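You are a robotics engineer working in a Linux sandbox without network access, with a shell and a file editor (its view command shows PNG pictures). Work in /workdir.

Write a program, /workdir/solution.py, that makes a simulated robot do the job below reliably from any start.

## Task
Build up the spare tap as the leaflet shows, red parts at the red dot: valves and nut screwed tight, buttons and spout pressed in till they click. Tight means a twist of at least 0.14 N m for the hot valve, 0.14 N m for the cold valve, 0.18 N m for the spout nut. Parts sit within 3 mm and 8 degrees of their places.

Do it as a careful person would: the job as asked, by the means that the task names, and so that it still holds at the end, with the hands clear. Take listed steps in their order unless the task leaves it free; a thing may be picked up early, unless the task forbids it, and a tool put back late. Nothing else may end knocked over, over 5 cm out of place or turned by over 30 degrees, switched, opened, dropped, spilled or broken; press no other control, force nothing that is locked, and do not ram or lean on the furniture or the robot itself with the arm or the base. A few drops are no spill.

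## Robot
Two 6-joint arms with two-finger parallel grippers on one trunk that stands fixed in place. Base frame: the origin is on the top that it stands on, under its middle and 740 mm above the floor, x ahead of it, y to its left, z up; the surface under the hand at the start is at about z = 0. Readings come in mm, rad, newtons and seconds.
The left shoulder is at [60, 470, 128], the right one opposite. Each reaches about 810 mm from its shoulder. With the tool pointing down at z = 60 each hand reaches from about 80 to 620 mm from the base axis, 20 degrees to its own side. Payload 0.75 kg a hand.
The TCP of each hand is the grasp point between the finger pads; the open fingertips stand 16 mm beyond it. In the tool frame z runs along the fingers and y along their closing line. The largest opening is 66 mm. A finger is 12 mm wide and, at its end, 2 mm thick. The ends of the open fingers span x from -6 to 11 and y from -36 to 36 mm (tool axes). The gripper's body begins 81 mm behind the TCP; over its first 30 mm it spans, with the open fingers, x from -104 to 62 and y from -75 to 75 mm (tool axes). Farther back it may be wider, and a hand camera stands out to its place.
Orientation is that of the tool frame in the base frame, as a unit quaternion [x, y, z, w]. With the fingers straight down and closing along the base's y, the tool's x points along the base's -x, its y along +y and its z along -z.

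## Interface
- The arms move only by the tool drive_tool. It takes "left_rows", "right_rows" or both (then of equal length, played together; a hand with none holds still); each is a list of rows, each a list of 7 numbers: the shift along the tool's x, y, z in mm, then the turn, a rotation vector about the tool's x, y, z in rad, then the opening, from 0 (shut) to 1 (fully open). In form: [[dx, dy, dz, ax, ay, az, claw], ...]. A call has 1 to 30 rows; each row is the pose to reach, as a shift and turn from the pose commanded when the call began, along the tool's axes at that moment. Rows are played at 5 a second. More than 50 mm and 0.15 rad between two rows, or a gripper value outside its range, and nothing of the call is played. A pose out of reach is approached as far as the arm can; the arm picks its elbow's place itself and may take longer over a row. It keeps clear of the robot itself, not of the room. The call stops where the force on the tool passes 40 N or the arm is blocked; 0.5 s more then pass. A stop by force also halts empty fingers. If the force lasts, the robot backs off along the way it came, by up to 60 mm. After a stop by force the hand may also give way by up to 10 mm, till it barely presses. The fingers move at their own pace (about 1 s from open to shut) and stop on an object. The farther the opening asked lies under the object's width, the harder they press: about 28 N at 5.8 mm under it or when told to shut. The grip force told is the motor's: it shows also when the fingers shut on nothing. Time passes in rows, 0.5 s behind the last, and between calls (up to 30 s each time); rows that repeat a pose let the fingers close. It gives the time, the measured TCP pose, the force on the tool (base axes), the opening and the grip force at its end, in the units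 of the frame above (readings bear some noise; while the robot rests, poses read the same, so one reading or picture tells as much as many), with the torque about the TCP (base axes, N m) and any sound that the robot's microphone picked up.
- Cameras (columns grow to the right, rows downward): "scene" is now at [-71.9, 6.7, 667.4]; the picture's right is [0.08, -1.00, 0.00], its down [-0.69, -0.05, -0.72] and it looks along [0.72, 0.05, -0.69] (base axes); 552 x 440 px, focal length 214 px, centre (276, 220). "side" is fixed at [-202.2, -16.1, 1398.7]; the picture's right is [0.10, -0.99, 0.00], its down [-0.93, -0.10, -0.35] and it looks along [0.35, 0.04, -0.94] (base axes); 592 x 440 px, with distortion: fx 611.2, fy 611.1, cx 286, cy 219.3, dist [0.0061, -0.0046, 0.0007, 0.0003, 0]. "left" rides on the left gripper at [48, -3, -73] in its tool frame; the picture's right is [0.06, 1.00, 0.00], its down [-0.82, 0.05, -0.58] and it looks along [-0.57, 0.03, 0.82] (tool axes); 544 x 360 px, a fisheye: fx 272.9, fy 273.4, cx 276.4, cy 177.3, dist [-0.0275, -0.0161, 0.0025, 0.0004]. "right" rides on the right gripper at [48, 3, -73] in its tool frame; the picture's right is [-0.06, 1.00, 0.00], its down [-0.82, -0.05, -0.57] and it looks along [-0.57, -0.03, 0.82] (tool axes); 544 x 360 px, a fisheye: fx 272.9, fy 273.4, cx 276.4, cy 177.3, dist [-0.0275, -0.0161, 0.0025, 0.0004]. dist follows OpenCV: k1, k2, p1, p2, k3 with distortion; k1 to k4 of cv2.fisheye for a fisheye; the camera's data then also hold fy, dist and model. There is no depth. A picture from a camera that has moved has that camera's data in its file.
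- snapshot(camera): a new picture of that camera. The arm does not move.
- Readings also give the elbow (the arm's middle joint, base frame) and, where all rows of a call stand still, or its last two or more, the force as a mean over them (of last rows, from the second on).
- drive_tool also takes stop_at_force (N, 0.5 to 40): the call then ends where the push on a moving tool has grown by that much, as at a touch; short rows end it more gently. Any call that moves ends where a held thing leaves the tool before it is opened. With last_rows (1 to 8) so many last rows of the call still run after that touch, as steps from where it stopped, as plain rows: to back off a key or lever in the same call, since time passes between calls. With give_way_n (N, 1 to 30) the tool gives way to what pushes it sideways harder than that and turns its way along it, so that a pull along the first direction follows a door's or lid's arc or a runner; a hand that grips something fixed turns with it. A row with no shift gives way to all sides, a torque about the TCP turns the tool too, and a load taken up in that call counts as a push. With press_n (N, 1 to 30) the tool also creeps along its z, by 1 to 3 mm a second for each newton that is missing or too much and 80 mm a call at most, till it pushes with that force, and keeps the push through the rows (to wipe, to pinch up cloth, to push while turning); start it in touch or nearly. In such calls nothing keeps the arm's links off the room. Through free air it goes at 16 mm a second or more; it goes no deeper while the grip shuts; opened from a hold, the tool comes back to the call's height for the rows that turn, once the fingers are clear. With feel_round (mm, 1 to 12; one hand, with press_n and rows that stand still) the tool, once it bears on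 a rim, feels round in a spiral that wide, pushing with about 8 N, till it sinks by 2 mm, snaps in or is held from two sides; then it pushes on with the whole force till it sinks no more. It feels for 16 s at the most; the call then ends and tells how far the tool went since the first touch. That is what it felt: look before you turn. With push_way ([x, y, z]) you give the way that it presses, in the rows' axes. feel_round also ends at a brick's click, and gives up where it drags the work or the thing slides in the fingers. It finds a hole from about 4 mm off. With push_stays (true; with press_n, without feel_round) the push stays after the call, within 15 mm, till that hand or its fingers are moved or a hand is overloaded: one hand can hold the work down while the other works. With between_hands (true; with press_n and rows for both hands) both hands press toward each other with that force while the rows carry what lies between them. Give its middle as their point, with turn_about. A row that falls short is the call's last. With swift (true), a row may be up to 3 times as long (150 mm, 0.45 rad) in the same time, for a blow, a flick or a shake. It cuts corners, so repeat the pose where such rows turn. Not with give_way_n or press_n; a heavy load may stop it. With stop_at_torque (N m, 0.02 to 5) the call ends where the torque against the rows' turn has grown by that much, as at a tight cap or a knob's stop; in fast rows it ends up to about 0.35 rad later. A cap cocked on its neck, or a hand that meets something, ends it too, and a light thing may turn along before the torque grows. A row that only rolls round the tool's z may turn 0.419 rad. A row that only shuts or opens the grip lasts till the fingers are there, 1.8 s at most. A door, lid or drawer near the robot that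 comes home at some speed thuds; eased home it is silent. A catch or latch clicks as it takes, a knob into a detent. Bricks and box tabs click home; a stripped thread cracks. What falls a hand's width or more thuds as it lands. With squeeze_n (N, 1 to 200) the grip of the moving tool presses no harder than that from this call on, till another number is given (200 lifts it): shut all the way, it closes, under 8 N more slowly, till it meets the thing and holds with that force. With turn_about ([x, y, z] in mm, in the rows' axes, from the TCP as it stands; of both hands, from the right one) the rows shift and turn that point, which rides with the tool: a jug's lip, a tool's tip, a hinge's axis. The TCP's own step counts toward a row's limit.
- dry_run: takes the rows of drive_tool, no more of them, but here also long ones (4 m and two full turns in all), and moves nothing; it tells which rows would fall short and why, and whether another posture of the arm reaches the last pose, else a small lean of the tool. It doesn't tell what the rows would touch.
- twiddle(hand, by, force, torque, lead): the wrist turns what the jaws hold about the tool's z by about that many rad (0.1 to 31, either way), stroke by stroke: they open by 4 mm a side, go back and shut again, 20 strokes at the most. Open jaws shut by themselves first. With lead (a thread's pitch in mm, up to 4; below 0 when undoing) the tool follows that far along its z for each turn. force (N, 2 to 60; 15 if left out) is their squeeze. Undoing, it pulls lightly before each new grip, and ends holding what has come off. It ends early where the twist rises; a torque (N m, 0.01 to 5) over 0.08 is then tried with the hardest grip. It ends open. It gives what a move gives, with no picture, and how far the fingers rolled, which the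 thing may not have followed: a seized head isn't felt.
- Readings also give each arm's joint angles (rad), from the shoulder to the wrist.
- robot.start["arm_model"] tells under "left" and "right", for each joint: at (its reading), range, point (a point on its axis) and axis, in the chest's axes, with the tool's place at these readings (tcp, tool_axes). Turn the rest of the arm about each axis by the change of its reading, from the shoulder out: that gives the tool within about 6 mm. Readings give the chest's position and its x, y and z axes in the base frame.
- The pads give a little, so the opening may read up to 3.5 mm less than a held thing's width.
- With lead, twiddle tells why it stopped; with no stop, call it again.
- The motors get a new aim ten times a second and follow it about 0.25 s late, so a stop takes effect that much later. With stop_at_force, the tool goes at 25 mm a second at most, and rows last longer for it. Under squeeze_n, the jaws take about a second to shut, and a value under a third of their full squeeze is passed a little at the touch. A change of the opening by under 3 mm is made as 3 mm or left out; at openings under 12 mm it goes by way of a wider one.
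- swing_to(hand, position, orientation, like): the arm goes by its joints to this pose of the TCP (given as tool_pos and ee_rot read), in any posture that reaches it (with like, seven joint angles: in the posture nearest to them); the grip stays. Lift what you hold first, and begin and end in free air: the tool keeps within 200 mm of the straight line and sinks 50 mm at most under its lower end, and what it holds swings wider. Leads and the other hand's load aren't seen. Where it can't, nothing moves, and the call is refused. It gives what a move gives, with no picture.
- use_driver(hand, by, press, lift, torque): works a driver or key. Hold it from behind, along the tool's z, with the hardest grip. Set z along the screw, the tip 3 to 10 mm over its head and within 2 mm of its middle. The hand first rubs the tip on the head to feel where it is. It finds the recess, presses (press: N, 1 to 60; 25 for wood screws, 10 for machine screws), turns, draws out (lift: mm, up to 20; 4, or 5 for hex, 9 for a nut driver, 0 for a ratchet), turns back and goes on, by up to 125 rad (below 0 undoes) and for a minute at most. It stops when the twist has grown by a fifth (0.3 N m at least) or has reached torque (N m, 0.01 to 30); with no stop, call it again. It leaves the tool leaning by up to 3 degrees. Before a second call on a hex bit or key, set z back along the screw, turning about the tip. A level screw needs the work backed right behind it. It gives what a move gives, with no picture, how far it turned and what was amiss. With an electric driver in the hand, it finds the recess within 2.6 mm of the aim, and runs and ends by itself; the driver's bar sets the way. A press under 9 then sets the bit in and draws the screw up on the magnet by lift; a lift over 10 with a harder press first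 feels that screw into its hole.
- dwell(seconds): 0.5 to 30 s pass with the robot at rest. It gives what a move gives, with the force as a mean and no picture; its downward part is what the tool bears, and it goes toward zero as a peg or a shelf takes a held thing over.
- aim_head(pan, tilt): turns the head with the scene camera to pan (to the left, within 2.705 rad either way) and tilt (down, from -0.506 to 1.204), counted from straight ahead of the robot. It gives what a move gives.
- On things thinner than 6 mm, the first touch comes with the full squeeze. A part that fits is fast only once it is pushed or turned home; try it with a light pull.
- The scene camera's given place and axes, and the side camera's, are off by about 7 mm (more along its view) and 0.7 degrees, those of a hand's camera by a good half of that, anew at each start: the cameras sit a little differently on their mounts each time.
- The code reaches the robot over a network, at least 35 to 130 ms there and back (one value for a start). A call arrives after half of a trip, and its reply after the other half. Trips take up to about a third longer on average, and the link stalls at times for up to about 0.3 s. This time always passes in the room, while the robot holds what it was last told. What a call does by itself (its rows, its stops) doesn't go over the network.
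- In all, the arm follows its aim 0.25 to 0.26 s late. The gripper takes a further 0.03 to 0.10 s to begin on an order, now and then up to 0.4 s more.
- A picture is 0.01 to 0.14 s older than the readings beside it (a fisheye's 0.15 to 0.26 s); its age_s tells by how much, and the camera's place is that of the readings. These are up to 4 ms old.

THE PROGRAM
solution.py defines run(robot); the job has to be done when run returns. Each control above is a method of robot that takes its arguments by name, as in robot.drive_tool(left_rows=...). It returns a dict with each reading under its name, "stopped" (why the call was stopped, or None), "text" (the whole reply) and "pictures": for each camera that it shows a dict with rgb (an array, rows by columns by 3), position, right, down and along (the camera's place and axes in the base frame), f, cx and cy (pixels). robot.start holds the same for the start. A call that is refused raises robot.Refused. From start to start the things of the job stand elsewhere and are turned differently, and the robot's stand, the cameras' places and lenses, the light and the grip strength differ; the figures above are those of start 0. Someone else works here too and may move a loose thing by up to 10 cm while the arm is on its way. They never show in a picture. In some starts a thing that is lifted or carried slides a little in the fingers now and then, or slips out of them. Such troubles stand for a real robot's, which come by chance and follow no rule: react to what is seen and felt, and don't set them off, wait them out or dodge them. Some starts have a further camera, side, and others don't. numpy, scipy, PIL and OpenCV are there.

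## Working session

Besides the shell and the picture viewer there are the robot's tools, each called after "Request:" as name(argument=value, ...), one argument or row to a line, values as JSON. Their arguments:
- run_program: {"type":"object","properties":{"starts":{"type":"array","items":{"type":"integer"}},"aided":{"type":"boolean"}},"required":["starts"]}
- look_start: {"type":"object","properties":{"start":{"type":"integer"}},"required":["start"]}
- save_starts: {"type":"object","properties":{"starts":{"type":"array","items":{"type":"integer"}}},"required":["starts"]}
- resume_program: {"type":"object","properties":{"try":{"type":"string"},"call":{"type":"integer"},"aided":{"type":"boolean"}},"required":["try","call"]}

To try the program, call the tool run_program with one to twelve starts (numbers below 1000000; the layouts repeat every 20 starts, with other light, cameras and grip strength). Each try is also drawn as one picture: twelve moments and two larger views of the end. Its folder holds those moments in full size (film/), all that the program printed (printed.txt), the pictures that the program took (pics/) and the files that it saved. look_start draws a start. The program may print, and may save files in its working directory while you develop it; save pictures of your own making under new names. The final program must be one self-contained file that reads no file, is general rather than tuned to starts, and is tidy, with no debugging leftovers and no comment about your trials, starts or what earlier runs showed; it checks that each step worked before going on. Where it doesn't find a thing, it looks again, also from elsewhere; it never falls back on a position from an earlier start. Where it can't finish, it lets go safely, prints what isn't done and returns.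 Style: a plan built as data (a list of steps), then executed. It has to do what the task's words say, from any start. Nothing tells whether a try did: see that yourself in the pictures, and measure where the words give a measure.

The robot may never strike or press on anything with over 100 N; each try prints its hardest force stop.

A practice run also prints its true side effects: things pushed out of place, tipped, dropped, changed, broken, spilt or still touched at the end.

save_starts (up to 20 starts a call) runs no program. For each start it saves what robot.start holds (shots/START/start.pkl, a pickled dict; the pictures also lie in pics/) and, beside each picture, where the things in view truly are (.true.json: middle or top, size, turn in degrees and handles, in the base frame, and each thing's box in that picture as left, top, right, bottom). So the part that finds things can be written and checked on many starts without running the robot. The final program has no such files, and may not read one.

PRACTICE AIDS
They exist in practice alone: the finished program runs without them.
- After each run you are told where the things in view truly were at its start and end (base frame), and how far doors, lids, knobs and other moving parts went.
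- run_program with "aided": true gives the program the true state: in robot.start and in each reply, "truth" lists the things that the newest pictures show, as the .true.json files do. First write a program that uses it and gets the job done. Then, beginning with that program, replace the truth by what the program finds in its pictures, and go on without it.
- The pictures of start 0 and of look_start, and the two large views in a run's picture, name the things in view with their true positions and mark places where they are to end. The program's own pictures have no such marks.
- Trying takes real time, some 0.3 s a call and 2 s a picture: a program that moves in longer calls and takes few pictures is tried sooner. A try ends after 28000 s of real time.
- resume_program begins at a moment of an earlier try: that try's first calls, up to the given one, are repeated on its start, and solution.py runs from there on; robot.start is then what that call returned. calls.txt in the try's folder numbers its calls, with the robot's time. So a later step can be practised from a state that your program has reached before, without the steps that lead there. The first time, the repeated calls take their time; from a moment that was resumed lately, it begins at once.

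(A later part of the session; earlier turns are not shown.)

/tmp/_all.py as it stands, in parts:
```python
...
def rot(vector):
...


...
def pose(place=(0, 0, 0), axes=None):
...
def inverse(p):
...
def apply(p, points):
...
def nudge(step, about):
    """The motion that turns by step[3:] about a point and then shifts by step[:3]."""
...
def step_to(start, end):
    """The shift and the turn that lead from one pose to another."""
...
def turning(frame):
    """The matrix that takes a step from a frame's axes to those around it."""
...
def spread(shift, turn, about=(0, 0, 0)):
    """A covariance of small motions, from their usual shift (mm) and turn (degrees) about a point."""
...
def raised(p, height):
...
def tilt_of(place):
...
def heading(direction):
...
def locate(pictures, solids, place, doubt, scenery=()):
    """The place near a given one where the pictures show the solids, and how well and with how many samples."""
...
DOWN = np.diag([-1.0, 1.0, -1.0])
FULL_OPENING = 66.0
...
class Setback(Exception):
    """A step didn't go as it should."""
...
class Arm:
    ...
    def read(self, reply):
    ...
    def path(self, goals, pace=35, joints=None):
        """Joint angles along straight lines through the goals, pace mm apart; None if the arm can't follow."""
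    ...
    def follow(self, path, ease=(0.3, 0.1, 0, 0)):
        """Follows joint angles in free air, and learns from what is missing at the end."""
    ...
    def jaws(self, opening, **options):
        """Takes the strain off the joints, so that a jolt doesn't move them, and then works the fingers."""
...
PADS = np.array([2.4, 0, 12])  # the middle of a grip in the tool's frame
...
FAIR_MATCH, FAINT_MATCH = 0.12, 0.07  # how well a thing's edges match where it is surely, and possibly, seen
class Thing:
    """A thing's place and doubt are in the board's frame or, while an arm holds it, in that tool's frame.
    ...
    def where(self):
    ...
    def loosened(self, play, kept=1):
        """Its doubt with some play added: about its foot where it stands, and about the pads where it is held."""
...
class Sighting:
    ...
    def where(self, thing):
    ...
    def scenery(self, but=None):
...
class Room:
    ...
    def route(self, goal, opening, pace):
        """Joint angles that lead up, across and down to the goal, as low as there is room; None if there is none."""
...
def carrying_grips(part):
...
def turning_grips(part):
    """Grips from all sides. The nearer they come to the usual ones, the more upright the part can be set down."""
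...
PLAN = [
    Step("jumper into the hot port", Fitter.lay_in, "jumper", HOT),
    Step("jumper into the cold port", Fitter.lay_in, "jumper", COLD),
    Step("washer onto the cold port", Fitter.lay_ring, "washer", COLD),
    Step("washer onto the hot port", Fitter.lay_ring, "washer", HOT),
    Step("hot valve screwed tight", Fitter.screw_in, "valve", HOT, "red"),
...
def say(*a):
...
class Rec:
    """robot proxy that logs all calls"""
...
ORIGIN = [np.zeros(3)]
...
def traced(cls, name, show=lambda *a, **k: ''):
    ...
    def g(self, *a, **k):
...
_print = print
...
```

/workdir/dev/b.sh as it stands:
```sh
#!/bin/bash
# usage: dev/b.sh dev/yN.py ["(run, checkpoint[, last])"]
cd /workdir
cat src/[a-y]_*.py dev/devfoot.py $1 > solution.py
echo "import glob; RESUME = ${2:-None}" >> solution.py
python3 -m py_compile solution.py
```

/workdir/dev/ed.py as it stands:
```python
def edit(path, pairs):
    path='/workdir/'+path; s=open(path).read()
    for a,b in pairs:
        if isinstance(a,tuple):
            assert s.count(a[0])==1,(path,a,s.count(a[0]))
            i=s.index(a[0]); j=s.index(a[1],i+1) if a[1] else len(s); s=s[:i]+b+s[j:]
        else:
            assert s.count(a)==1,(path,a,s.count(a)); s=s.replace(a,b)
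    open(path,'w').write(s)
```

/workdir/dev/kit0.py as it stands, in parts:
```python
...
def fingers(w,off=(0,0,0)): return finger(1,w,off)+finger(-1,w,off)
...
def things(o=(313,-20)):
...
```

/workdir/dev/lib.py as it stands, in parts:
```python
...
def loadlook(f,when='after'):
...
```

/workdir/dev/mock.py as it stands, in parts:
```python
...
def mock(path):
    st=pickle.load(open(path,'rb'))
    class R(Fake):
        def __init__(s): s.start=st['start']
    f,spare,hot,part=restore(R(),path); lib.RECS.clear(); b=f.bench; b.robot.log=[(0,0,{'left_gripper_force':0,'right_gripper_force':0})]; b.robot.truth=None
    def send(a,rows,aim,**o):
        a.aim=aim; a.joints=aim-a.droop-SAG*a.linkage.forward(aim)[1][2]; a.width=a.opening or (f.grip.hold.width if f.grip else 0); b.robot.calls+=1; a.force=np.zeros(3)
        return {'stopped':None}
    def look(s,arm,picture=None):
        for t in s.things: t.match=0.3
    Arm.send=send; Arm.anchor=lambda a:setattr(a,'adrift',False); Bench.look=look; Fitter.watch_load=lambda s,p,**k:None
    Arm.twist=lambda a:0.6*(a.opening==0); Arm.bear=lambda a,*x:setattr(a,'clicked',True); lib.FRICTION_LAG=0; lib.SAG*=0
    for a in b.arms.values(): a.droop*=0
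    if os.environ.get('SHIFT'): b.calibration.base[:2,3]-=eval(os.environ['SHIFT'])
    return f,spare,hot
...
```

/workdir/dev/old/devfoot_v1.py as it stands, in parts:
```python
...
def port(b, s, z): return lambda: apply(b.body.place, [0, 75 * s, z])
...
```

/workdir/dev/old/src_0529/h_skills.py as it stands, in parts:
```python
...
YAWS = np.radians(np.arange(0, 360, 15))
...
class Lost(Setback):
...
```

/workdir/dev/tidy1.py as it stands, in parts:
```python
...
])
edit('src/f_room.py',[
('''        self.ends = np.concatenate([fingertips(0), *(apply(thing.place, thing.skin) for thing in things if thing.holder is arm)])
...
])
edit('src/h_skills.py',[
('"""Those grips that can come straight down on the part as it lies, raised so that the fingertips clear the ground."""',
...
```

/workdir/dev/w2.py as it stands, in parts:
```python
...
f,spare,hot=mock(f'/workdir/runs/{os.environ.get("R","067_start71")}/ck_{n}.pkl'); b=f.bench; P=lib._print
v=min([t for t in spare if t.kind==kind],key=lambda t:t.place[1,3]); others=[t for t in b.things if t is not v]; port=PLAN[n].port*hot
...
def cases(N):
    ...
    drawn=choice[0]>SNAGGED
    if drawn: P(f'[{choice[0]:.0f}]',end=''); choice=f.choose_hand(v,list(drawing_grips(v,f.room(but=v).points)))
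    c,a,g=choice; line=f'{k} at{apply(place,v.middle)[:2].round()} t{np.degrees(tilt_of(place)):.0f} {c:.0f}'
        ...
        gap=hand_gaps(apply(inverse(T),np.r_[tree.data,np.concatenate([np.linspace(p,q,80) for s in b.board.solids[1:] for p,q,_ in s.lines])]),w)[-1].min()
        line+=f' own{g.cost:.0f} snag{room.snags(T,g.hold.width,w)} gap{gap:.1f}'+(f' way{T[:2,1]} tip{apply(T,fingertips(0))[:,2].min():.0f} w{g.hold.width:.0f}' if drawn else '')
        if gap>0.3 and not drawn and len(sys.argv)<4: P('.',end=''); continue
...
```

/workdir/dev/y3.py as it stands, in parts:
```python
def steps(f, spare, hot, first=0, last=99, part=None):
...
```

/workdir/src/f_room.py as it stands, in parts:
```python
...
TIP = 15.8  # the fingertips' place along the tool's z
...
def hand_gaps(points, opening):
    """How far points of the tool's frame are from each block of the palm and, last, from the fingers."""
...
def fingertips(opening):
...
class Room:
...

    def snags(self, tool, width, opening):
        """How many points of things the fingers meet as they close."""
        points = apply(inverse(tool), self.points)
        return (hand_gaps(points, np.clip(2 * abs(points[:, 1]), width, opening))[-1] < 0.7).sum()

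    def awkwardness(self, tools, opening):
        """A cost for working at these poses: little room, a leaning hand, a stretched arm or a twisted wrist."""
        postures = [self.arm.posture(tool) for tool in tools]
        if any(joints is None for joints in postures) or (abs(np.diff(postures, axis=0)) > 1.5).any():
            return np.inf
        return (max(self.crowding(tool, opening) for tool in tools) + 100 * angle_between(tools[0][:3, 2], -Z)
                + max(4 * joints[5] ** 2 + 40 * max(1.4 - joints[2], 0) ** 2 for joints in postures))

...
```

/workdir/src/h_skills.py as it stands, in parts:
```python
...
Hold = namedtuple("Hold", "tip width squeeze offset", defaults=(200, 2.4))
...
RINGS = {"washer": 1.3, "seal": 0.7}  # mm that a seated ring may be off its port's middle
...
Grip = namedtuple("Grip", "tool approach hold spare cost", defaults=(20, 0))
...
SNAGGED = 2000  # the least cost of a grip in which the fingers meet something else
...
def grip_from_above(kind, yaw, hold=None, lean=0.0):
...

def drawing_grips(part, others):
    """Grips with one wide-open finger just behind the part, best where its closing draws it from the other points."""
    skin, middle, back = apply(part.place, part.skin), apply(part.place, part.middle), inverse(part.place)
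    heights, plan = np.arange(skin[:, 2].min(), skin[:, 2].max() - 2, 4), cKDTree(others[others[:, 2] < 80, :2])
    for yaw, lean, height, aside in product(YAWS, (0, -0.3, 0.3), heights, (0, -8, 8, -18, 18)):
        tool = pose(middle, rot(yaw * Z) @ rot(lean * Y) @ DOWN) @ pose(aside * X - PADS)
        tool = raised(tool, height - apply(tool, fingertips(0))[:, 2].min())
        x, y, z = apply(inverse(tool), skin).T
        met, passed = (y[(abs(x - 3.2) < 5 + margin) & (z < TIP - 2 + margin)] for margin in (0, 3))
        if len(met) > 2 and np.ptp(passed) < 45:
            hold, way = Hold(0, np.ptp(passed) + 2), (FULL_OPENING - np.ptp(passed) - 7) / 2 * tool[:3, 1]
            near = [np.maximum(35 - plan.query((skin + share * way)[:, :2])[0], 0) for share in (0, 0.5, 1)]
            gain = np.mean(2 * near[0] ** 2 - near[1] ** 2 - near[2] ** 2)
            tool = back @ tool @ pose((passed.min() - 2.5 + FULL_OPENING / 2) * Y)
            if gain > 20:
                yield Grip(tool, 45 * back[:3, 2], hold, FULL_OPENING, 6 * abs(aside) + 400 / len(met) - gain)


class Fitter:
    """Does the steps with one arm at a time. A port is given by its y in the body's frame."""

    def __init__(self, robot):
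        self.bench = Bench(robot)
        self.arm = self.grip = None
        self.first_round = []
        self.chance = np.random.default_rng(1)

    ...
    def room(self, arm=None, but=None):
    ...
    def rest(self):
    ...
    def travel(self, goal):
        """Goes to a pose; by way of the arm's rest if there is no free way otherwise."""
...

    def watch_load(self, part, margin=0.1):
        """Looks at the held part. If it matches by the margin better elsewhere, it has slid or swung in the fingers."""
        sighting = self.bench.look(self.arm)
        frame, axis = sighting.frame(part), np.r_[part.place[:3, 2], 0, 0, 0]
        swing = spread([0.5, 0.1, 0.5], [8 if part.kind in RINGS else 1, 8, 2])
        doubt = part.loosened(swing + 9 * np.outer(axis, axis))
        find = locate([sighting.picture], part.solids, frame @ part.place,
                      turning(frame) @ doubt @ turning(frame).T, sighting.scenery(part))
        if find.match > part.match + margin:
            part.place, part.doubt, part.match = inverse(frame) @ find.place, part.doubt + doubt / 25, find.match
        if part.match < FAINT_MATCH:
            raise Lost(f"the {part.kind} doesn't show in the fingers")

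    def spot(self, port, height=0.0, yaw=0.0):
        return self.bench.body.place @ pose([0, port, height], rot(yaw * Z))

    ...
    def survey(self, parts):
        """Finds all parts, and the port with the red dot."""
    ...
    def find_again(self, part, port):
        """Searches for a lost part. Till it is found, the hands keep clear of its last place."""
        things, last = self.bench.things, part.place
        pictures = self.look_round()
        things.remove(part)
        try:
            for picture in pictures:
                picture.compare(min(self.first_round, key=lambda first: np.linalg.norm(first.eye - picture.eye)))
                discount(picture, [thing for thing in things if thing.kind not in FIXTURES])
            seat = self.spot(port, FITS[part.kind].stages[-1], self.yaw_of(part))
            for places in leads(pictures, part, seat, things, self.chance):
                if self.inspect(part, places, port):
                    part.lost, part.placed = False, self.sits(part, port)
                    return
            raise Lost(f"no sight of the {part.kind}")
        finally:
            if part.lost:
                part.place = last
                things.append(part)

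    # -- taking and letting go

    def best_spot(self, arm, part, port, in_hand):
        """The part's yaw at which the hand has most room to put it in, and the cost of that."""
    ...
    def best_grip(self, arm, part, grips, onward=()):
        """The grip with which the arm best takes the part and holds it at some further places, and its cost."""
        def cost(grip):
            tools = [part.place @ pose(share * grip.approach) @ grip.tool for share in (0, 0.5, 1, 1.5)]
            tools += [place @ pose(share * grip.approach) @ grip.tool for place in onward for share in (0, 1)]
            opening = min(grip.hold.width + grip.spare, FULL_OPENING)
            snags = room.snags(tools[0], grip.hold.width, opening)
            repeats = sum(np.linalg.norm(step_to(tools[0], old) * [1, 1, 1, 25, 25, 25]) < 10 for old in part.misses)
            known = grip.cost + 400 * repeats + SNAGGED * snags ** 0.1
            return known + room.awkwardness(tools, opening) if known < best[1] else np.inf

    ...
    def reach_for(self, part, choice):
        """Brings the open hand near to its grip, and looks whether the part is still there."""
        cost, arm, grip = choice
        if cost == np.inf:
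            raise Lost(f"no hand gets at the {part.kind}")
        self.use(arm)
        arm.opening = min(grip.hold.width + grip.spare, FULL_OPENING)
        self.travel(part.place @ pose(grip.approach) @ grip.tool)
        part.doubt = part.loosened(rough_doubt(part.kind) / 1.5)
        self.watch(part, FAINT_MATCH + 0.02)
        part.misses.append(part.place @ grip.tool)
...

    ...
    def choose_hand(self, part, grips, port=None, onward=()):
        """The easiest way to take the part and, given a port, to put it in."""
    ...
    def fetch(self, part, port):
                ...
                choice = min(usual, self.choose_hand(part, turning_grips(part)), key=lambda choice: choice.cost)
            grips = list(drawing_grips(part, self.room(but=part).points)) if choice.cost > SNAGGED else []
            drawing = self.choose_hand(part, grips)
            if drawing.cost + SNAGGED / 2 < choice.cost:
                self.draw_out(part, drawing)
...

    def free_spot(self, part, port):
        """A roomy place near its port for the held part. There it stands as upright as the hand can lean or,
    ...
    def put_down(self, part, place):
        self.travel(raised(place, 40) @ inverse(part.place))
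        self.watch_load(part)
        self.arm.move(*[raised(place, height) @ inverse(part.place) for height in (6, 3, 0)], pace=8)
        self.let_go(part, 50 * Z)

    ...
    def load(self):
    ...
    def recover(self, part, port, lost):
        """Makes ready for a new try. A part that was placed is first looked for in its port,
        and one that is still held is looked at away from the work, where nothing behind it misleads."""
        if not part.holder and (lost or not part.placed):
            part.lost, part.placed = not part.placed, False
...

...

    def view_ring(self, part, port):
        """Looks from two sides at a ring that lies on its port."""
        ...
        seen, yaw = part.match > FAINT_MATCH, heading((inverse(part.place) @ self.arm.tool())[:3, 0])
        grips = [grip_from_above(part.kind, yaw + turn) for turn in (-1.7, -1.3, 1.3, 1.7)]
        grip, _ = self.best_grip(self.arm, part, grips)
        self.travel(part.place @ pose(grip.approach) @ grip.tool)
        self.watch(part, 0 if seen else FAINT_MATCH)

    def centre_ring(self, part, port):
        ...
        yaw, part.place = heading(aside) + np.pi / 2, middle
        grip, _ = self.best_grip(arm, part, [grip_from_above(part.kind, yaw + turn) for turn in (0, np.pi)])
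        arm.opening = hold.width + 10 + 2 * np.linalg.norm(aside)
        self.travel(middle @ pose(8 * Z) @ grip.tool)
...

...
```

```bash
cd /workdir; export OMP_NUM_THREADS=1 OPENBLAS_NUM_THREADS=1; python3 - <<'E'
import sys; sys.path.insert(0,'dev')
from ed import edit
edit('src/f_room.py',[(('    def snags(self','    def awkwardness'),'''    def closing_gap(self, tool, width, opening):
        """How near the fingers come to a thing as they close; below 0, how deep they run into it."""
        points = apply(inverse(tool), self.points)
        return hand_gaps(points, np.clip(2 * abs(points[:, 1]), width, opening))[-1].min()

''')])
edit('src/h_skills.py',[
(('def drawing_grips','class Fitter:'),'''def opening_for(grip):
    return min(grip.hold.width + grip.spare, FULL_OPENING)


def freeing_shifts(part, room, grip):
    """The shifts over the ground that give a grip on the part more room, each with the gap that it then has."""
    def gap(shift):
        return min(room.closing_gap(pose(shift) @ part.place @ grip.tool, grip.hold.width, opening_for(grip)), 5)

    def clearance(shift):
        return plan.query(apply(pose(shift) @ part.place, part.skin)[:, :2])[0].min()

    plan = cKDTree(room.points[room.points[:, 2] < 30, :2])
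    shifts = [distance * rot(yaw * Z) @ X for distance in (6, 11, 17) for yaw in YAWS]
    return [(shift, gap(shift)) for shift in shifts
            if gap(shift) > gap(0 * Z) + 1 and clearance(shift) >= min(clearance(0 * Z), 2)]


def drawing_grips(part, shifts):
    """Grips with one finger just behind the part, which draws it by one of the shifts as it closes."""
    skin, middle, back = apply(part.place, part.skin), apply(part.place, part.middle), inverse(part.place)
    heights = np.arange(skin[:, 2].min(), skin[:, 2].max() - 2, 4)
    for (shift, gap), lean, height, aside in product(shifts, (0, -0.3, 0.3), heights, (0, -8, 8, -18, 18)):
        tool = pose(middle, rot((heading(shift) - np.pi / 2) * Z) @ rot(lean * Y) @ DOWN) @ pose(aside * X - PADS)
        tool = raised(tool, height - apply(tool, fingertips(0))[:, 2].min())
        x, y, z = apply(inverse(tool), skin).T
        met, passed = (y[(abs(x - 3.2) < 5 + margin) & (z < TIP - 2 + margin)] for margin in (0, 3))
        spare = 2 * np.linalg.norm(shift) + 5
        if len(met) > 2 and np.ptp(passed) + spare < FULL_OPENING:
            tool = back @ pose(shift) @ tool @ pose(Y * (passed.min() + passed.max()) / 2)
            cost = 60 * (5 - gap) + 6 * abs(aside) + 600 / len(met)
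            yield Grip(tool, 45 * back[:3, 2], Hold(0, np.ptp(passed)), spare, cost)


'''),
('''            opening = min(grip.hold.width + grip.spare, FULL_OPENING)
            snags = room.snags(tools[0], grip.hold.width, opening)
''','''            gap = room.closing_gap(tools[0], grip.hold.width, opening_for(grip))
'''),
('SNAGGED * snags ** 0.1','(SNAGGED + 200 * (0.7 - gap)) * (gap < 0.7)'),
('known + room.awkwardness(tools, opening)','known + room.awkwardness(tools, opening_for(grip))'),
('''        arm.opening = min(grip.hold.width + grip.spare, FULL_OPENING)
''','''        arm.opening = opening_for(grip)
'''),
('''            grips = list(drawing_grips(part, self.room(but=part).points)) if choice.cost > SNAGGED else []
            drawing = self.choose_hand(part, grips)
''','''            shifts = freeing_shifts(part, self.room(but=part), choice.grip) if SNAGGED < choice.cost < np.inf else []
            drawing = self.choose_hand(part, list(drawing_grips(part, shifts)))
'''),
('''        grips = [grip_from_above(part.kind, yaw + turn) for turn in (-1.7, -1.3, 1.3, 1.7)]
        grip, _ = self.best_grip(self.arm, part, grips)
''','''        grip = self.ring_grip(part, yaw + np.array([-1.7, -1.3, 1.3, 1.7]))
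'''),
('''        grip, _ = self.best_grip(arm, part, [grip_from_above(part.kind, yaw + turn) for turn in (0, np.pi)])
''','''        grip = self.ring_grip(part, (yaw, yaw + np.pi))
'''),
('''    def view_ring(self''','''    def ring_grip(self, part, yaws):
        grips = [grip_from_above(part.kind, yaw) for yaw in yaws]
        return self.best_grip(self.arm, part, grips)[0] or grips[0]

    def view_ring(self'''),
])
edit('dev/w2.py',[("list(drawing_grips(v,f.room(but=v).points))","list(drawing_grips(v,freeing_shifts(v,f.room(but=v),choice.grip) if choice.grip else []))"),("snag{room.snags(T,g.hold.width,w)}","cg{room.closing_gap(T,g.hold.width,w):.1f}"),("w{g.hold.width:.0f}'","w{g.hold.width:.0f} by{(g.spare-5)/2:.0f}'")])
E
cd dev; (python3 w2.py valve 30 0 1 11 17 23 24 > /tmp/v.txt; python3 w2.py jumper 14 10 > /tmp/j.txt;  python3 w2.py washer 14 2 > /tmp/w.txt) & (python3 w2.py button 16 1 6 11 12 > /tmp/b.txt; python3 w2.py head 14 1 4 5 6 7 > /tmp/h.txt); wait; cat /tmp/[vjbhw].txt
```

```text
[2412]1 at[  53. -116.] t0 inf 66s
[3261]6 at[  16. -116.] t89 396 own290 cg1.3 gap-0.4 way[ 0.9 -0.5] tip4 w18 by17 35s
[3679]11 at[  54. -111.] t180 inf 44s
[2843]12 at[-35. -86.] t89 297 own256 cg0.9 gap0.2 way[-0.7  0.7] tip8 w14 by17 7s
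[4681]1 at[  56. -134.] t180 249 own83 cg8.6 gap8.4 way[ 0.5 -0.9] tip8 w22 by17 42s
[3663]4 at[  42. -131.] t0 286 own223 cg6.3 gap6.3 way[ 0.5 -0.9] tip8 w10 by17 30s
[3694]5 at[ -49. -124.] t180 43 own40 cg2.6 gap1.4 way[-1.  0.] tip16 w22 by11 5s
[3840]6 at[  28. -136.] t180 149 own83 cg1.5 gap0.6 way[ 0.5 -0.9] tip8 w22 by17 26s
[2998]7 at[  51. -122.] t0 631 own337 cg4.4 gap3.5 way[-0.9 -0.5] tip16 w25 by17 30s
[3049]10 at[ -32. -107.] t101 188 own166 cg2.1 gap2.1 way[-0. -1.] tip4 w17 by6 4s
[3084]0 at[   3. -128.] t97 inf 7s
[2714]1 at[  14. -135.] t102 inf 3s
[2733]11 at[-42. -61.] t98 214 own199 cg0.7 gap0.7 way[-1.   0.3] tip20 w25 by6 5s
[2985]17 at[-42. -58.] t97 212 own201 cg4.4 gap4.4 way[-0.5 -0.9] tip20 w38 by11 3s
[4863]23 at[  70. -113.] t96 798 own745 cg3.0 gap3.0 way[-0.9 -0.5] tip20 w39 by11 54s
[2678]24 at[ -37. -112.] t97 266 own266 cg10.3 gap13.7 way[-0.7  0.7] tip20 w38 by11 3s
[3276]2 at[  58. -119.] t0 4858 own593 cg-8.3 gap-9.0 way[ 0.5 -0.9] tip0 w20 by6 19s
```

```bash
cd /workdir/dev; export OMP_NUM_THREADS=1 OPENBLAS_NUM_THREADS=1; cat > w3.py <<'E'
from w2 import *
for k,place in enumerate(cases(N)):
    if str(k) not in sys.argv[3:]: continue
    v.place=place; ch=min(f.choose_hand(v,carrying_grips(v),port),f.choose_hand(v,turning_grips(v)),key=lambda c:c[0]); room=f.room(but=v)
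    P(k,ch.cost,'axis',place[:3,2],'foot',place[:3,3], 'gap',room.closing_gap(place@ch.grip.tool,ch.grip.hold.width,opening_for(ch.grip)))
    P([(t.kind,t.place[:2,3]) for t in others if np.linalg.norm(t.place[:2,3]-place[:2,3])<110])
    sh=freeing_shifts(v,room,ch.grip); P([(s[:2].round(),round(g,1)) for s,g in sh])
    gs=list(drawing_grips(v,sh)); P(len(gs))
E
python3 w3.py valve 3 0 1
```

```text
0 3083.8745022511516 axis [ 0.9  0.4 -0.1] foot [ -19.7 -137.7   15.4] gap -0.8793197492529004
[('shroud', array([  55.4, -165. ])), ('valve stand', array([ -14. , -175.4])), ('washer', array([  9.3, -74.7])), ('washer stand', array([-89.8, -99.8])), ('jumper', array([  9.7, -74.3]))]
[]
0
1 2713.686954730098 axis [-0.8  0.6 -0.2] foot [  32.9 -149.5   17.4] gap 0.6066107875430404
[('shroud', array([  55.4, -165. ])), ('valve stand', array([ -14. , -175.4])), ('washer', array([  9.3, -74.7])), ('jumper', array([  9.7, -74.3]))]
[]
0
```

```bash
cd /workdir; export OMP_NUM_THREADS=1 OPENBLAS_NUM_THREADS=1; python3 - <<'E'
import sys; sys.path.insert(0,'dev')
from ed import edit
edit('src/h_skills.py',[
(('def freeing_shifts','def drawing_grips'),'''def freeing_shifts(part, room, grip):
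    """The shifts over the ground that give a grip on the part more room, each with a cost."""
    def gap(shift):
        return min(room.closing_gap(pose(shift) @ part.place @ grip.tool, grip.hold.width, opening_for(grip)), 5)

    def bumping(shift):
        return np.mean(plan.query(apply(pose(shift) @ part.place, part.skin)[:, :2])[0] < 3)

    plan, least = cKDTree(room.points[room.points[:, 2] < 30, :2]), gap(0 * Z) + 1
    shifts = [distance * rot(yaw * Z) @ X for distance in (6, 11, 17) for yaw in YAWS]
    return [(shift, 60 * (5 - gap(shift)) + 2000 * bumping(shift)) for shift in shifts if gap(shift) > least]


'''),
('for (shift, gap), lean','for (shift, cost), lean'),
('''            cost = 60 * (5 - gap) + 6 * abs(aside) + 600 / len(met)
            yield Grip(tool, 45 * back[:3, 2], Hold(0, np.ptp(passed)), spare, cost)
''','''            yield Grip(tool, 45 * back[:3, 2], Hold(0, np.ptp(passed)), spare, cost + 6 * abs(aside) + 600 / len(met))
'''),
])
E
cd dev; python3 w3.py valve 3 0; (python3 w2.py valve 30 0 1 11 17 23 24 > /tmp/v.txt; python3 w2.py jumper 14 10 > /tmp/j.txt;  python3 w2.py washer 14 2 > /tmp/w.txt) & (python3 w2.py button 16 1 6 11 12 > /tmp/b.txt; python3 w2.py head 14 1 4 5 6 7 > /tmp/h.txt); wait; cat /tmp/[vjbhw].txt; ls x2[4-9].py x3*.py y*.py; tail -42 ../runs/063_start*/solution.py | tail -42
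```

```text
0 3083.8745022511516 axis [ 0.9  0.4 -0.1] foot [ -19.7 -137.7   15.4] gap -0.8793197492529004
[('shroud', array([  55.4, -165. ])), ('valve stand', array([ -14. , -175.4])), ('washer', array([  9.3, -74.7])), ('washer stand', array([-89.8, -99.8])), ('jumper', array([  9.7, -74.3]))]
[]
0
[2412]1 at[  53. -116.] t0 inf 64s
[3261]6 at[  16. -116.] t89 396 own290 cg1.3 gap-0.4 way[ 0.9 -0.5] tip4 w18 by17 34s
[3679]11 at[  54. -111.] t180 inf 46s
[2843]12 at[-35. -86.] t89 297 own256 cg0.9 gap0.2 way[-0.7  0.7] tip8 w14 by17 6s
[4681]1 at[  56. -134.] t180 249 own83 cg8.6 gap8.4 way[ 0.5 -0.9] tip8 w22 by17 40s
[3663]4 at[  42. -131.] t0 286 own223 cg6.3 gap6.3 way[ 0.5 -0.9] tip8 w10 by17 30s
[3694]5 at[ -49. -124.] t180 51 own38 cg10.3 gap10.4 way[-0.7 -0.7] tip16 w22 by17 6s
[3840]6 at[  28. -136.] t180 149 own83 cg1.5 gap0.6 way[ 0.5 -0.9] tip8 w22 by17 37s
[2998]7 at[  51. -122.] t0 657 own364 cg4.4 gap3.5 way[-0.9 -0.5] tip16 w25 by17 32s
[3049]10 at[ -32. -107.] t101 211 own189 cg2.1 gap2.1 way[-0. -1.] tip4 w17 by6 4s
[3084]0 at[   3. -128.] t97 inf 7s
[2714]1 at[  14. -135.] t102 333 own258 cg6.7 gap9.5 way[1.  0.3] tip16 w34 by6 11s
[2733]11 at[-42. -61.] t98 214 own199 cg0.7 gap0.7 way[-1.   0.3] tip20 w25 by6 5s
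[2985]17 at[-42. -58.] t97 212 own201 cg4.4 gap4.4 way[-0.5 -0.9] tip20 w38 by11 3s
[4863]23 at[  70. -113.] t96 820 own766 cg3.0 gap3.0 way[-0.9 -0.5] tip20 w39 by11 61s
[2678]24 at[ -37. -112.] t97 266 own266 cg10.3 gap13.7 way[-0.7  0.7] tip20 w38 by11 3s
[3276]2 at[  58. -119.] t0 4858 own593 cg-8.3 gap-9.0 way[ 0.5 -0.9] tip0 w20 by6 19s
x24.py
x25.py
x26.py
x3.py
y1.py
y2.py
y3.py
yd.py
ye.pytail: option used in invalid context -- 4
```

```bash
cd /workdir; cat dev/x26.py; d=$(ls -d runs/063_start* | head -1); sed -n '/^def experiment/,$p' $d/solution.py | tail -40; cat dev/t.sh dev/ts.sh
```

```text
def tip_over(f, part, port, goal):
    global tilt_of
    grips = [g._replace(cost=g.cost - 300 * angle_between(g.tool[:3, 2], -Z) + 300 * abs(goal - angle_between(g.tool[:3, 2], -Z))) for g in turning_grips(part)]
    f.take(part, f.choose_hand(part, grips)); f.lift(part)
    keep = tilt_of; tilt_of = lambda p: abs(goal - keep(p)) - 9
    try: place = f.free_spot(part, port)
    finally: tilt_of = keep
    f.put_down(part, place); say('TIPPED', part.kind, np.degrees(tilt_of(part.place)))
def right(f, part, port):
    f.fetch(part, port); print(part.kind, 'FETCHED', true_of(f.bench, part)[1:]); f.put_down(part, f.free_spot(part, port))
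def experiment(robot):
    for t in robot.start.get('truth', []):
        if t['name'] == 'mixer body': ORIGIN[0] = np.array([t['centre'][0] - 37, t['centre'][1], 24.])
    f = Fitter(Rec(robot)); spare = [Thing(step.kind, colour=step.colour) for step in PLAN]
    hot = f.survey(spare); checkpoint(f, 0, spare, hot)
    key = (round(ORIGIN[0][0] / 50), round(ORIGIN[0][1] / 50)); say('KEY', key)
    for n, times in {(6, 0): [(4, 1), (7, 2)], (5, 0): [(0, 1), (8, 2)], (6, -1): [(12, 2), (5, 1)], (7, 0): [(10, 2), (1, 1)]}[key]:
        part = FOCUS[0] = spare[n]; port = PLAN[n].port * hot; say('STEP', n, part.kind)
        try:
            for k in range(times):
                tip_over(f, part, port, np.pi if times == 2 else np.pi / 2); checkpoint(f, f'{n}_{k}', spare, hot, part); f.find_again(part, port)
            carry_out(f, PLAN[n]._replace(skill=right), part, port)
        except Setback as e:
            print(part.kind, 'FAILED', e); f.back_off()
            if part.holder: f.arm.release(60); part.hand_to(None)
            if part not in f.bench.things: f.bench.things.append(part)
def experiment(robot):
    for t in robot.start.get('truth', []):
        if t['name'] == 'mixer body': ORIGIN[0] = np.array([t['centre'][0] - 37, t['centre'][1], 24.])
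    f = Fitter(Rec(robot)); spare = [Thing(step.kind, colour=step.colour) for step in PLAN]
    hot = f.survey(spare); checkpoint(f, 0, spare, hot)
    key = (round(ORIGIN[0][0] / 50), round(ORIGIN[0][1] / 50)); say('KEY', key)
    for n, times in {(6, 0): [(4, 1), (7, 2)], (5, 0): [(0, 1), (8, 2)], (6, -1): [(12, 2), (5, 1)], (7, 0): [(10, 2), (1, 1)]}[key]:
        part = FOCUS[0] = spare[n]; port = PLAN[n].port * hot; say('STEP', n, part.kind)
        try:
            for k in range(times):
                tip_over(f, part, port, np.pi if times == 2 else np.pi / 2); checkpoint(f, f'{n}_{k}', spare, hot, part); f.find_again(part, port)
            carry_out(f, PLAN[n]._replace(skill=right), part, port)
        except Setback as e:
            print(part.kind, 'FAILED', e); f.back_off()
            if part.holder: f.arm.release(60); part.hand_to(None)
            if part not in f.bench.things: f.bench.things.append(part)
import glob; RESUME = None
#!/bin/bash
# t.sh RUN START [from-pattern [to-pattern]]: the trace, compactly
d=/workdir/runs/$(printf %03d $1)_start$2
sed -n "/${3:-.}/,/${4:-NOTHING}/p" $d/trace.txt | sed 's/  */ /g; s/\[ /[/g; s/ \]/]/g; s/\. / /g; s/\.\]/]/g; s/ cpu[0-9.]*//; s/ corr\[[^]]*\]//; /^ L[0-9]/s/ F\[[^]]*\]//; s/\.0 \([0-9]*\)$/ \1/' | cut -c1-${W:-200}
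#!/bin/bash
# short trace without the look_round lines: ts.sh RUN START PATTERN [N]
W=${W:-175} /workdir/dev/t.sh $1 $2 | sed -n "/$3/,\$p" | awk '/travel.*( 229\]| 259\]| 289\])/{skip=1;next} skip&&/^ L/{skip=0;next} /^checkpoint/{next} {skip=0;print}' | head -${4:-50}
```

```bash
cd /workdir; export OMP_NUM_THREADS=1 OPENBLAS_NUM_THREADS=1; grep -l "show in the fingers" runs/06*/printed.txt; W=150 dev/ts.sh 68 62 'on purpose' 200 | grep -B7 -A6 -m1 "show in the fingers"; cat dev/vm.py
```

```text
runs/068_start131/printed.txt
runs/068_start62/printed.txt
runs/068_start83/printed.txt
runs/069_start67/printed.txt
 travel r c726 to[-49.5 24.8 106.4] yaw166 miss[0.6 0.7 -2.9] elbow1.45
 L186 r c727 m0.22 | spout m0.19/168 at[98.4 98.7 64.6] tilt[-47.1 -30.6] yaw-59 true[-9 95 39] 4 102
 L187 r c729 m0.22 | spout m0.20/211 at[98.2 98 66] tilt[-47.1 -30.4] yaw-59 true[-9 95 39] 4 102
 trim None c730 miss[0.3 -0.7 0]
 jaws 0 -> 16.8 grip 28.8
 L188 r c733 m0.22 | spout m0.23/182 at[98.1 97.2 66.6] tilt[-47.1 -30.4] yaw-59 true[-10 95 39] 5 102
 L189 r c735 m0.19 | spout m0.03/159 at[91.9 66.2 101.7] tilt[-47.1 -30.7] yaw-59 hand[129.7 -69.4 28.2] true[-11 94 84] 3 101
PRINT spout pressed in: the spout doesn't show in the fingers
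 jaws 0.0 -> 16.8 grip 28.9
 travel r c740 to[-116.6 -321.7 215] yaw40 miss[-2.2 -1.7 -1.8] elbow2.03
 L190 r c741 m0.27 | spout m0.02/166 at[-169 -456.2 187.4] tilt[5.3 56.2] yaw177 hand[129.7 -69.4 28.2] true[-73 -364 159] 96 41
PRINT spout pressed in: the spout doesn't show in the fingers
 jaws 0 -> 16.4 grip 28.9
 travel r c746 to[-116.6 -321.7 215] yaw40 miss[0.4 -0.9 -3.4] elbow2.03
"""view looks from several runs: vm.py 64_41:173 64_42:178 ... [-n] [-s S] [-c C]"""
import argparse
from lib import *
p=argparse.ArgumentParser(); p.add_argument('items',nargs='*'); p.add_argument('-c',type=int,default=2); p.add_argument('-s',type=float,default=1.4)
p.add_argument('--crop',nargs=4,type=int); p.add_argument('-n',action='store_true'); p.add_argument('-b',action='store_true'); A=p.parse_args()
ims=[]
for it in A.items:
    r,idx=it.split(':'); d='/workdir/runs/%03d_start%s'%(int(r.split('_')[0]),r.split('_')[1])
    for s in idx.split(','):
      for i in range(int(s.split('-')[0]),int(s.split('-')[-1])+1):
        b,a,c=loadlook(f'{d}/L{i:03d}.pkl','before' if A.b else 'after'); c.name=r+' '+c.name
        ims.append(draw(c,[],S=A.s,crop=A.crop) if A.n else overlay(b,a,c,S=A.s,crop=A.crop))
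sheet(ims,A.c)
```

```bash
cd /workdir; export OMP_NUM_THREADS=1 OPENBLAS_NUM_THREADS=1; python3 - <<'E'
import sys; sys.path.insert(0,'dev')
from ed import edit
edit('src/h_skills.py',[
(('    def watch_load','    def spot(self'),'''    def sees_load(self, part, margin=0.1):
        """Looks at the held part. If it matches by the margin better elsewhere, it has slid or swung in the fingers."""
        def refit(swings, least):
            places = [frame @ nudge(np.r_[0, 0, 0, swing * Y], PADS) @ part.place for swing in swings]
            find = max((locate([sighting.picture], part.solids, place, turning(frame) @ doubt @ turning(frame).T,
                               sighting.scenery(part)) for place in places), key=evidence)
            if find.match > least:
                part.place, part.doubt, part.match = inverse(frame) @ find.place, part.doubt + doubt / 25, find.match

        sighting = self.bench.look(self.arm)
        frame, axis = sighting.frame(part), np.r_[part.place[:3, 2], 0, 0, 0]
        play = spread([0.5, 0.1, 0.5], [8 if part.kind in RINGS else 1, 8, 2])
        doubt = part.loosened(play + 9 * np.outer(axis, axis))
        refit([0], part.match + margin)
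        if part.match < FAINT_MATCH:
            refit(np.linspace(-1.75, 1.75, 15), FAIR_MATCH)
        return part.match >= FAINT_MATCH

    def watch_load(self, part):
        if not self.sees_load(part):
            raise Lost(f"the {part.kind} doesn't show in the fingers")

'''),
('''        self.travel(raised(place, 40) @ inverse(part.place))
        self.watch_load(part)
''','''        self.travel(raised(place, 40) @ inverse(part.place))
        self.sees_load(part)
'''),
('''        if part.lost:
            self.find_again(part, port)
        elif part.holder:
            self.travel(self.rest())
            self.watch_load(part, margin=0.02)
''','''        if part.holder:
            self.travel(self.rest())
            if not self.sees_load(part, margin=0.02) or self.best_spot(self.arm, part, port, part.place)[1] == np.inf:
                self.put_down(part, self.free_spot(part, port))
                part.lost = True
        if part.lost:
            self.find_again(part, port)
'''),
('''        """Makes ready for a new try. A part that was placed is first looked for in its port,
        and one that is still held is looked at away from the work, where nothing behind it misleads."""
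''','''        """Makes ready for a new try. A part that was placed is first looked for in its port. One that is still held
        is looked at away from the work, where nothing behind it misleads, and laid down if it hangs badly."""
'''),
])
edit('dev/mock.py',[('Fitter.watch_load=lambda s,p,**k:None','Fitter.sees_load=lambda s,p,**k:True')])
E
cd dev; cat > w4.py <<'E'
from lib import *
import lib,re
for run in ('068_start62','068_start131','068_start83','069_start67'):
    L=open(f'/workdir/runs/{run}/trace.txt').read().split('\n')
    for i in [i for i,l in enumerate(L) if "show in the fingers" in l and l.startswith('PRINT') and L[i-1].startswith('  L')][:2]:
        n=int(L[i-1].split()[0][1:]); b,a,c=loadlook(f'/workdir/runs/{run}/L{n:03d}.pkl','before'); f=Fitter.__new__(Fitter); f.bench=b; f.arm=a; b.snapshot=lambda arm:c
        p=b.things[c.rec['focus']]; old=p.place; ok=f.sees_load(p,0.02); t=[t for t in c.rec['truth'] if 'neck' in t['name']]
        sk=apply(p.where(),p.skin)
        lib._print(run,n,ok,round(p.match,2),np.degrees(step_to(old,p.place)[3:]),(sk.min(0)+sk.max(0))/2,round(np.degrees(tilt_of(p.where()))),t and (np.array(t[0]['centre'])-c.rec['origin'],t[0]['tilt']))
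E
python3 w4.py
```

```text
068_start62 189 False 0.06 [0.  5.5 0.9] [-1.4 42.3 82.8] 105 (array([-11.,  94.,  84.]), 101)
068_start62 190 True 0.25 [-1.9 56.1  2.6] [-108.1 -347.4  226.8] 118 (array([ -73., -364.,  159.]), 41)
068_start131 216 False 0.02 [0. 0. 0.] [51.8 70.1 74.6] 69 (array([-3., 84., 61.]), 66)
068_start131 217 True 0.13 [  -2.2 -116.5    7.4] [-140.5  273.6  200.8] 97 (array([-219.,  268.,  165.]), 56)
068_start83 188 False 0.04 [0. 0. 0.] [-18.6  45.1  63.4] 44 (array([ 3., 12., 76.]), 50)
068_start83 189 True 0.15 [ 3.8 98.7 -9.1] [-99.5 429.7 231.6] 108 (array([-63., 407., 141.]), 34)
069_start67 189 True 0.1 [ -0.9 -20.4  -3.2] [ 75.6 -99.4  71.3] 74 (array([104., -96.,  76.]), 113)
069_start67 190 True 0.12 [ -1.8 -43.7  -1.8] [-114.6 -297.7  169.1] 94 (array([-127., -272.,  188.]), 124)
```

```bash
cd /workdir; export OMP_NUM_THREADS=1 OPENBLAS_NUM_THREADS=1; python3 - <<'E'
import sys; sys.path.insert(0,'dev')
from ed import edit
edit('src/h_skills.py',[
(('        def refit(swings','        return part.match >= FAINT_MATCH'),'''        sighting = self.bench.look(self.arm)
        frame, axis = sighting.frame(part), np.r_[part.place[:3, 2], 0, 0, 0]
        swing = spread([0.5, 0.1, 0.5], [8 if part.kind in RINGS else 1, 8, 2])
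        doubt = part.loosened(swing + 9 * np.outer(axis, axis))
        find = locate([sighting.picture], part.solids, frame @ part.place,
                      turning(frame) @ doubt @ turning(frame).T, sighting.scenery(part))
        if find.match > part.match + margin:
            part.place, part.doubt, part.match = inverse(frame) @ find.place, part.doubt + doubt / 25, find.match
'''),
])
E
for f in $(grep -l "left the tool" runs/0[56]*/trace.txt); do grep -B2 "drive_tool.*left the tool" $f | grep -v '^--' | sed 's/  */ /g; s/corr.*|//; s/tilt.*//; s/: the held.*//' | tr '\n' ' ' | cut -c1-170; echo; done
cat > dev/y4.py <<'E'
def experiment(robot):
    for t in robot.start.get('truth', []):
        if t['name'] == 'mixer body': ORIGIN[0] = np.array([t['centre'][0] - 37, t['centre'][1], 24.])
    f = Fitter(Rec(robot)); spare = [Thing(step.kind, colour=step.colour) for step in PLAN]
    hot = f.survey(spare); RNG.append(np.random.default_rng(int(robot.start['pictures']['left']['rgb'].sum())))
    for n in range(15):
        DROP[0] = RNG[0].random() < CHANCE.get(PLAN[n].kind, 0.6); c0 = f.bench.robot.calls; QUIET.clear()
        try: steps(f, spare, hot, n, n + 1); ok = 'ok'
        except Exception as e:
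            ok = 'FAILED ' + (str(e) if isinstance(e, Setback) else traceback.format_exc()[-300:])
            try: _withdraw(f, True)
            except Setback: pass
        if len(QUIET) > 1 or ok != 'ok': _print(n, PLAN[n].kind, f.bench.robot.calls - c0, len(QUIET) - 1, ok, end='; ')
    _withdraw(f, False)
_travel = Fitter.travel; DROP = [0]; RNG = []; QUIET = []; CHANCE = {'valve': 1, 'spout': 0.5, 'nut': 0.8}
_withdraw = Fitter.withdraw; Fitter.withdraw = lambda *a: None
def print(*a): say('PRINT', *a); QUIET.append(a); a[0] == 'wall' and _print(*a)
def travel(self, goal):
    part = self.load()
    if part and DROP[0]:
        DROP[0] = 0; path = self.room().route(goal, self.arm.width, 18); share = RNG[0].uniform(0.25, 0.9); arm = self.arm
        arm.follow(path[:1 + int(share * len(path))]); arm.jaws(arm.width + 7); arm.jaws(60); arm.jaws(0)
        raise Setback(f'dropped on purpose at {share:.2f} {part.where()[:3, 3]}')
    return _travel(self, goal)
Fitter.travel = travel
traced(Fitter, 'draw_out', lambda s, r, p, c: f'{c.cost:.0f} by {(c.grip.spare - 5) / 2:.0f} way{(p.place @ c.grip.tool)[:2, 1]}')
E
cd dev; timeout 500 python3 mock.py 31
```

```text
 jaws 0 -> 27.3 grip 29.1  L31 l c82 m0.26  washer m0.35/145 at[-90.1 100.5 35.2]   [83 drive_tool] stopped in row 7 (left hand) 

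 L34 l c89 m0.26  washer m0.27/144 at[-89.9 100.1 10. ]   L35 l c91 m0.24  washer m0.34/144 at[-89.8 100.3 38.2]   [92 drive_tool] stopped in row 6 (left hand) 

 L44 l c108 m0.26  valve m0.27/118 at[-14.2 175.5 1.1]   L45 l c110 m0.27  valve m0.24/118 at[-14.6 176. 30.5]   [111 drive_tool] heard: thud | stopped in row 7 (left han

 L38 l c96 m0.28  washer m0.28/136 at[ 9.5 77.5 90.1]   L39 l c98 m0.28  washer m0.29/136 at[10.3 75.1 71. ]   [99 drive_tool] stopped in row 5 (left hand) 

 L21 r c55 m0.30  washer m0.31/138 at[-90.4 -99.4 10. ]   L22 r c57 m0.27  washer m0.37/138 at[-90.3 -99.5 38.9]   [58 drive_tool] stopped in row 6 (right hand) 

 L30 l c82 m0.28  valve m0.31/131 at[-14.7 175.1 1.1]   L31 l c84 m0.29  valve m0.28/134 at[-14.7 175.3 29.3]   [85 drive_tool] stopped in row 6 (left hand) 

 jaws 0 -> 19.3 grip 33.1  L74 r c211 m0.27  valve m0.31/108 at[ -15.4 -174.6 1.1]   [212 drive_tool] stopped in row 10 (right hand)  L170 l c601 m0.25  head m0.20/173 at

 jaws 0 -> 23.2 grip 29.4  L151 r c474 m0.25  head m0.22/157 at[ 25.1 -259.7 -0.2]   [475 drive_tool] stopped in row 8 (right hand) 

 jaws 0 -> 19.2 grip 33.0  L63 r c177 m0.27  valve m0.31/121 at[ -15. -175.1 1.1]   [178 drive_tool] stopped in row 10 (right hand) 

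checkpoint 14_1 after call 688  jaws 0.0 -> 16.0 grip 29.0  [693 drive_tool] stopped in row 6 (right hand) 

 L158 l c598 m0.27  button m0.33/52 at[-60.5 245.1 -0.1]   L159 l c600 m0.32  button m0.34/51 at[-60.8 245.5 29.4]   [601 drive_tool] stopped in row 4 (left hand) 

 jaws 0 -> 6.6 grip 29.6  L29 r c69 m0.24  jumper m0.26/78 at[ -90.3 -159.8 0. ]   [70 drive_tool] stopped in row 9 (right hand)  L177 l c570 m0.32  button m0.33/54 at[-6

 jaws 0 -> 19.4 grip 24.3  L54 l c139 m0.28  valve m0.31/119 at[-15.3 175.2 1. ]   [140 drive_tool] stopped in row 9 (left hand) 

0l infl 0r infl 2r infl 2l infl 0l infl 0r infl 2l infl 4l infl 66r infl 0l infl 2l infl 5r infl 0r infl 0l infl 38r infl 40l 137l ok
```

```bash
cd /workdir; sed -i 's/uniform(0.25, 0.9)/uniform(0.1, 0.75)/' dev/y4.py; dev/b.sh dev/y4.py
```

```text
(no output)
```

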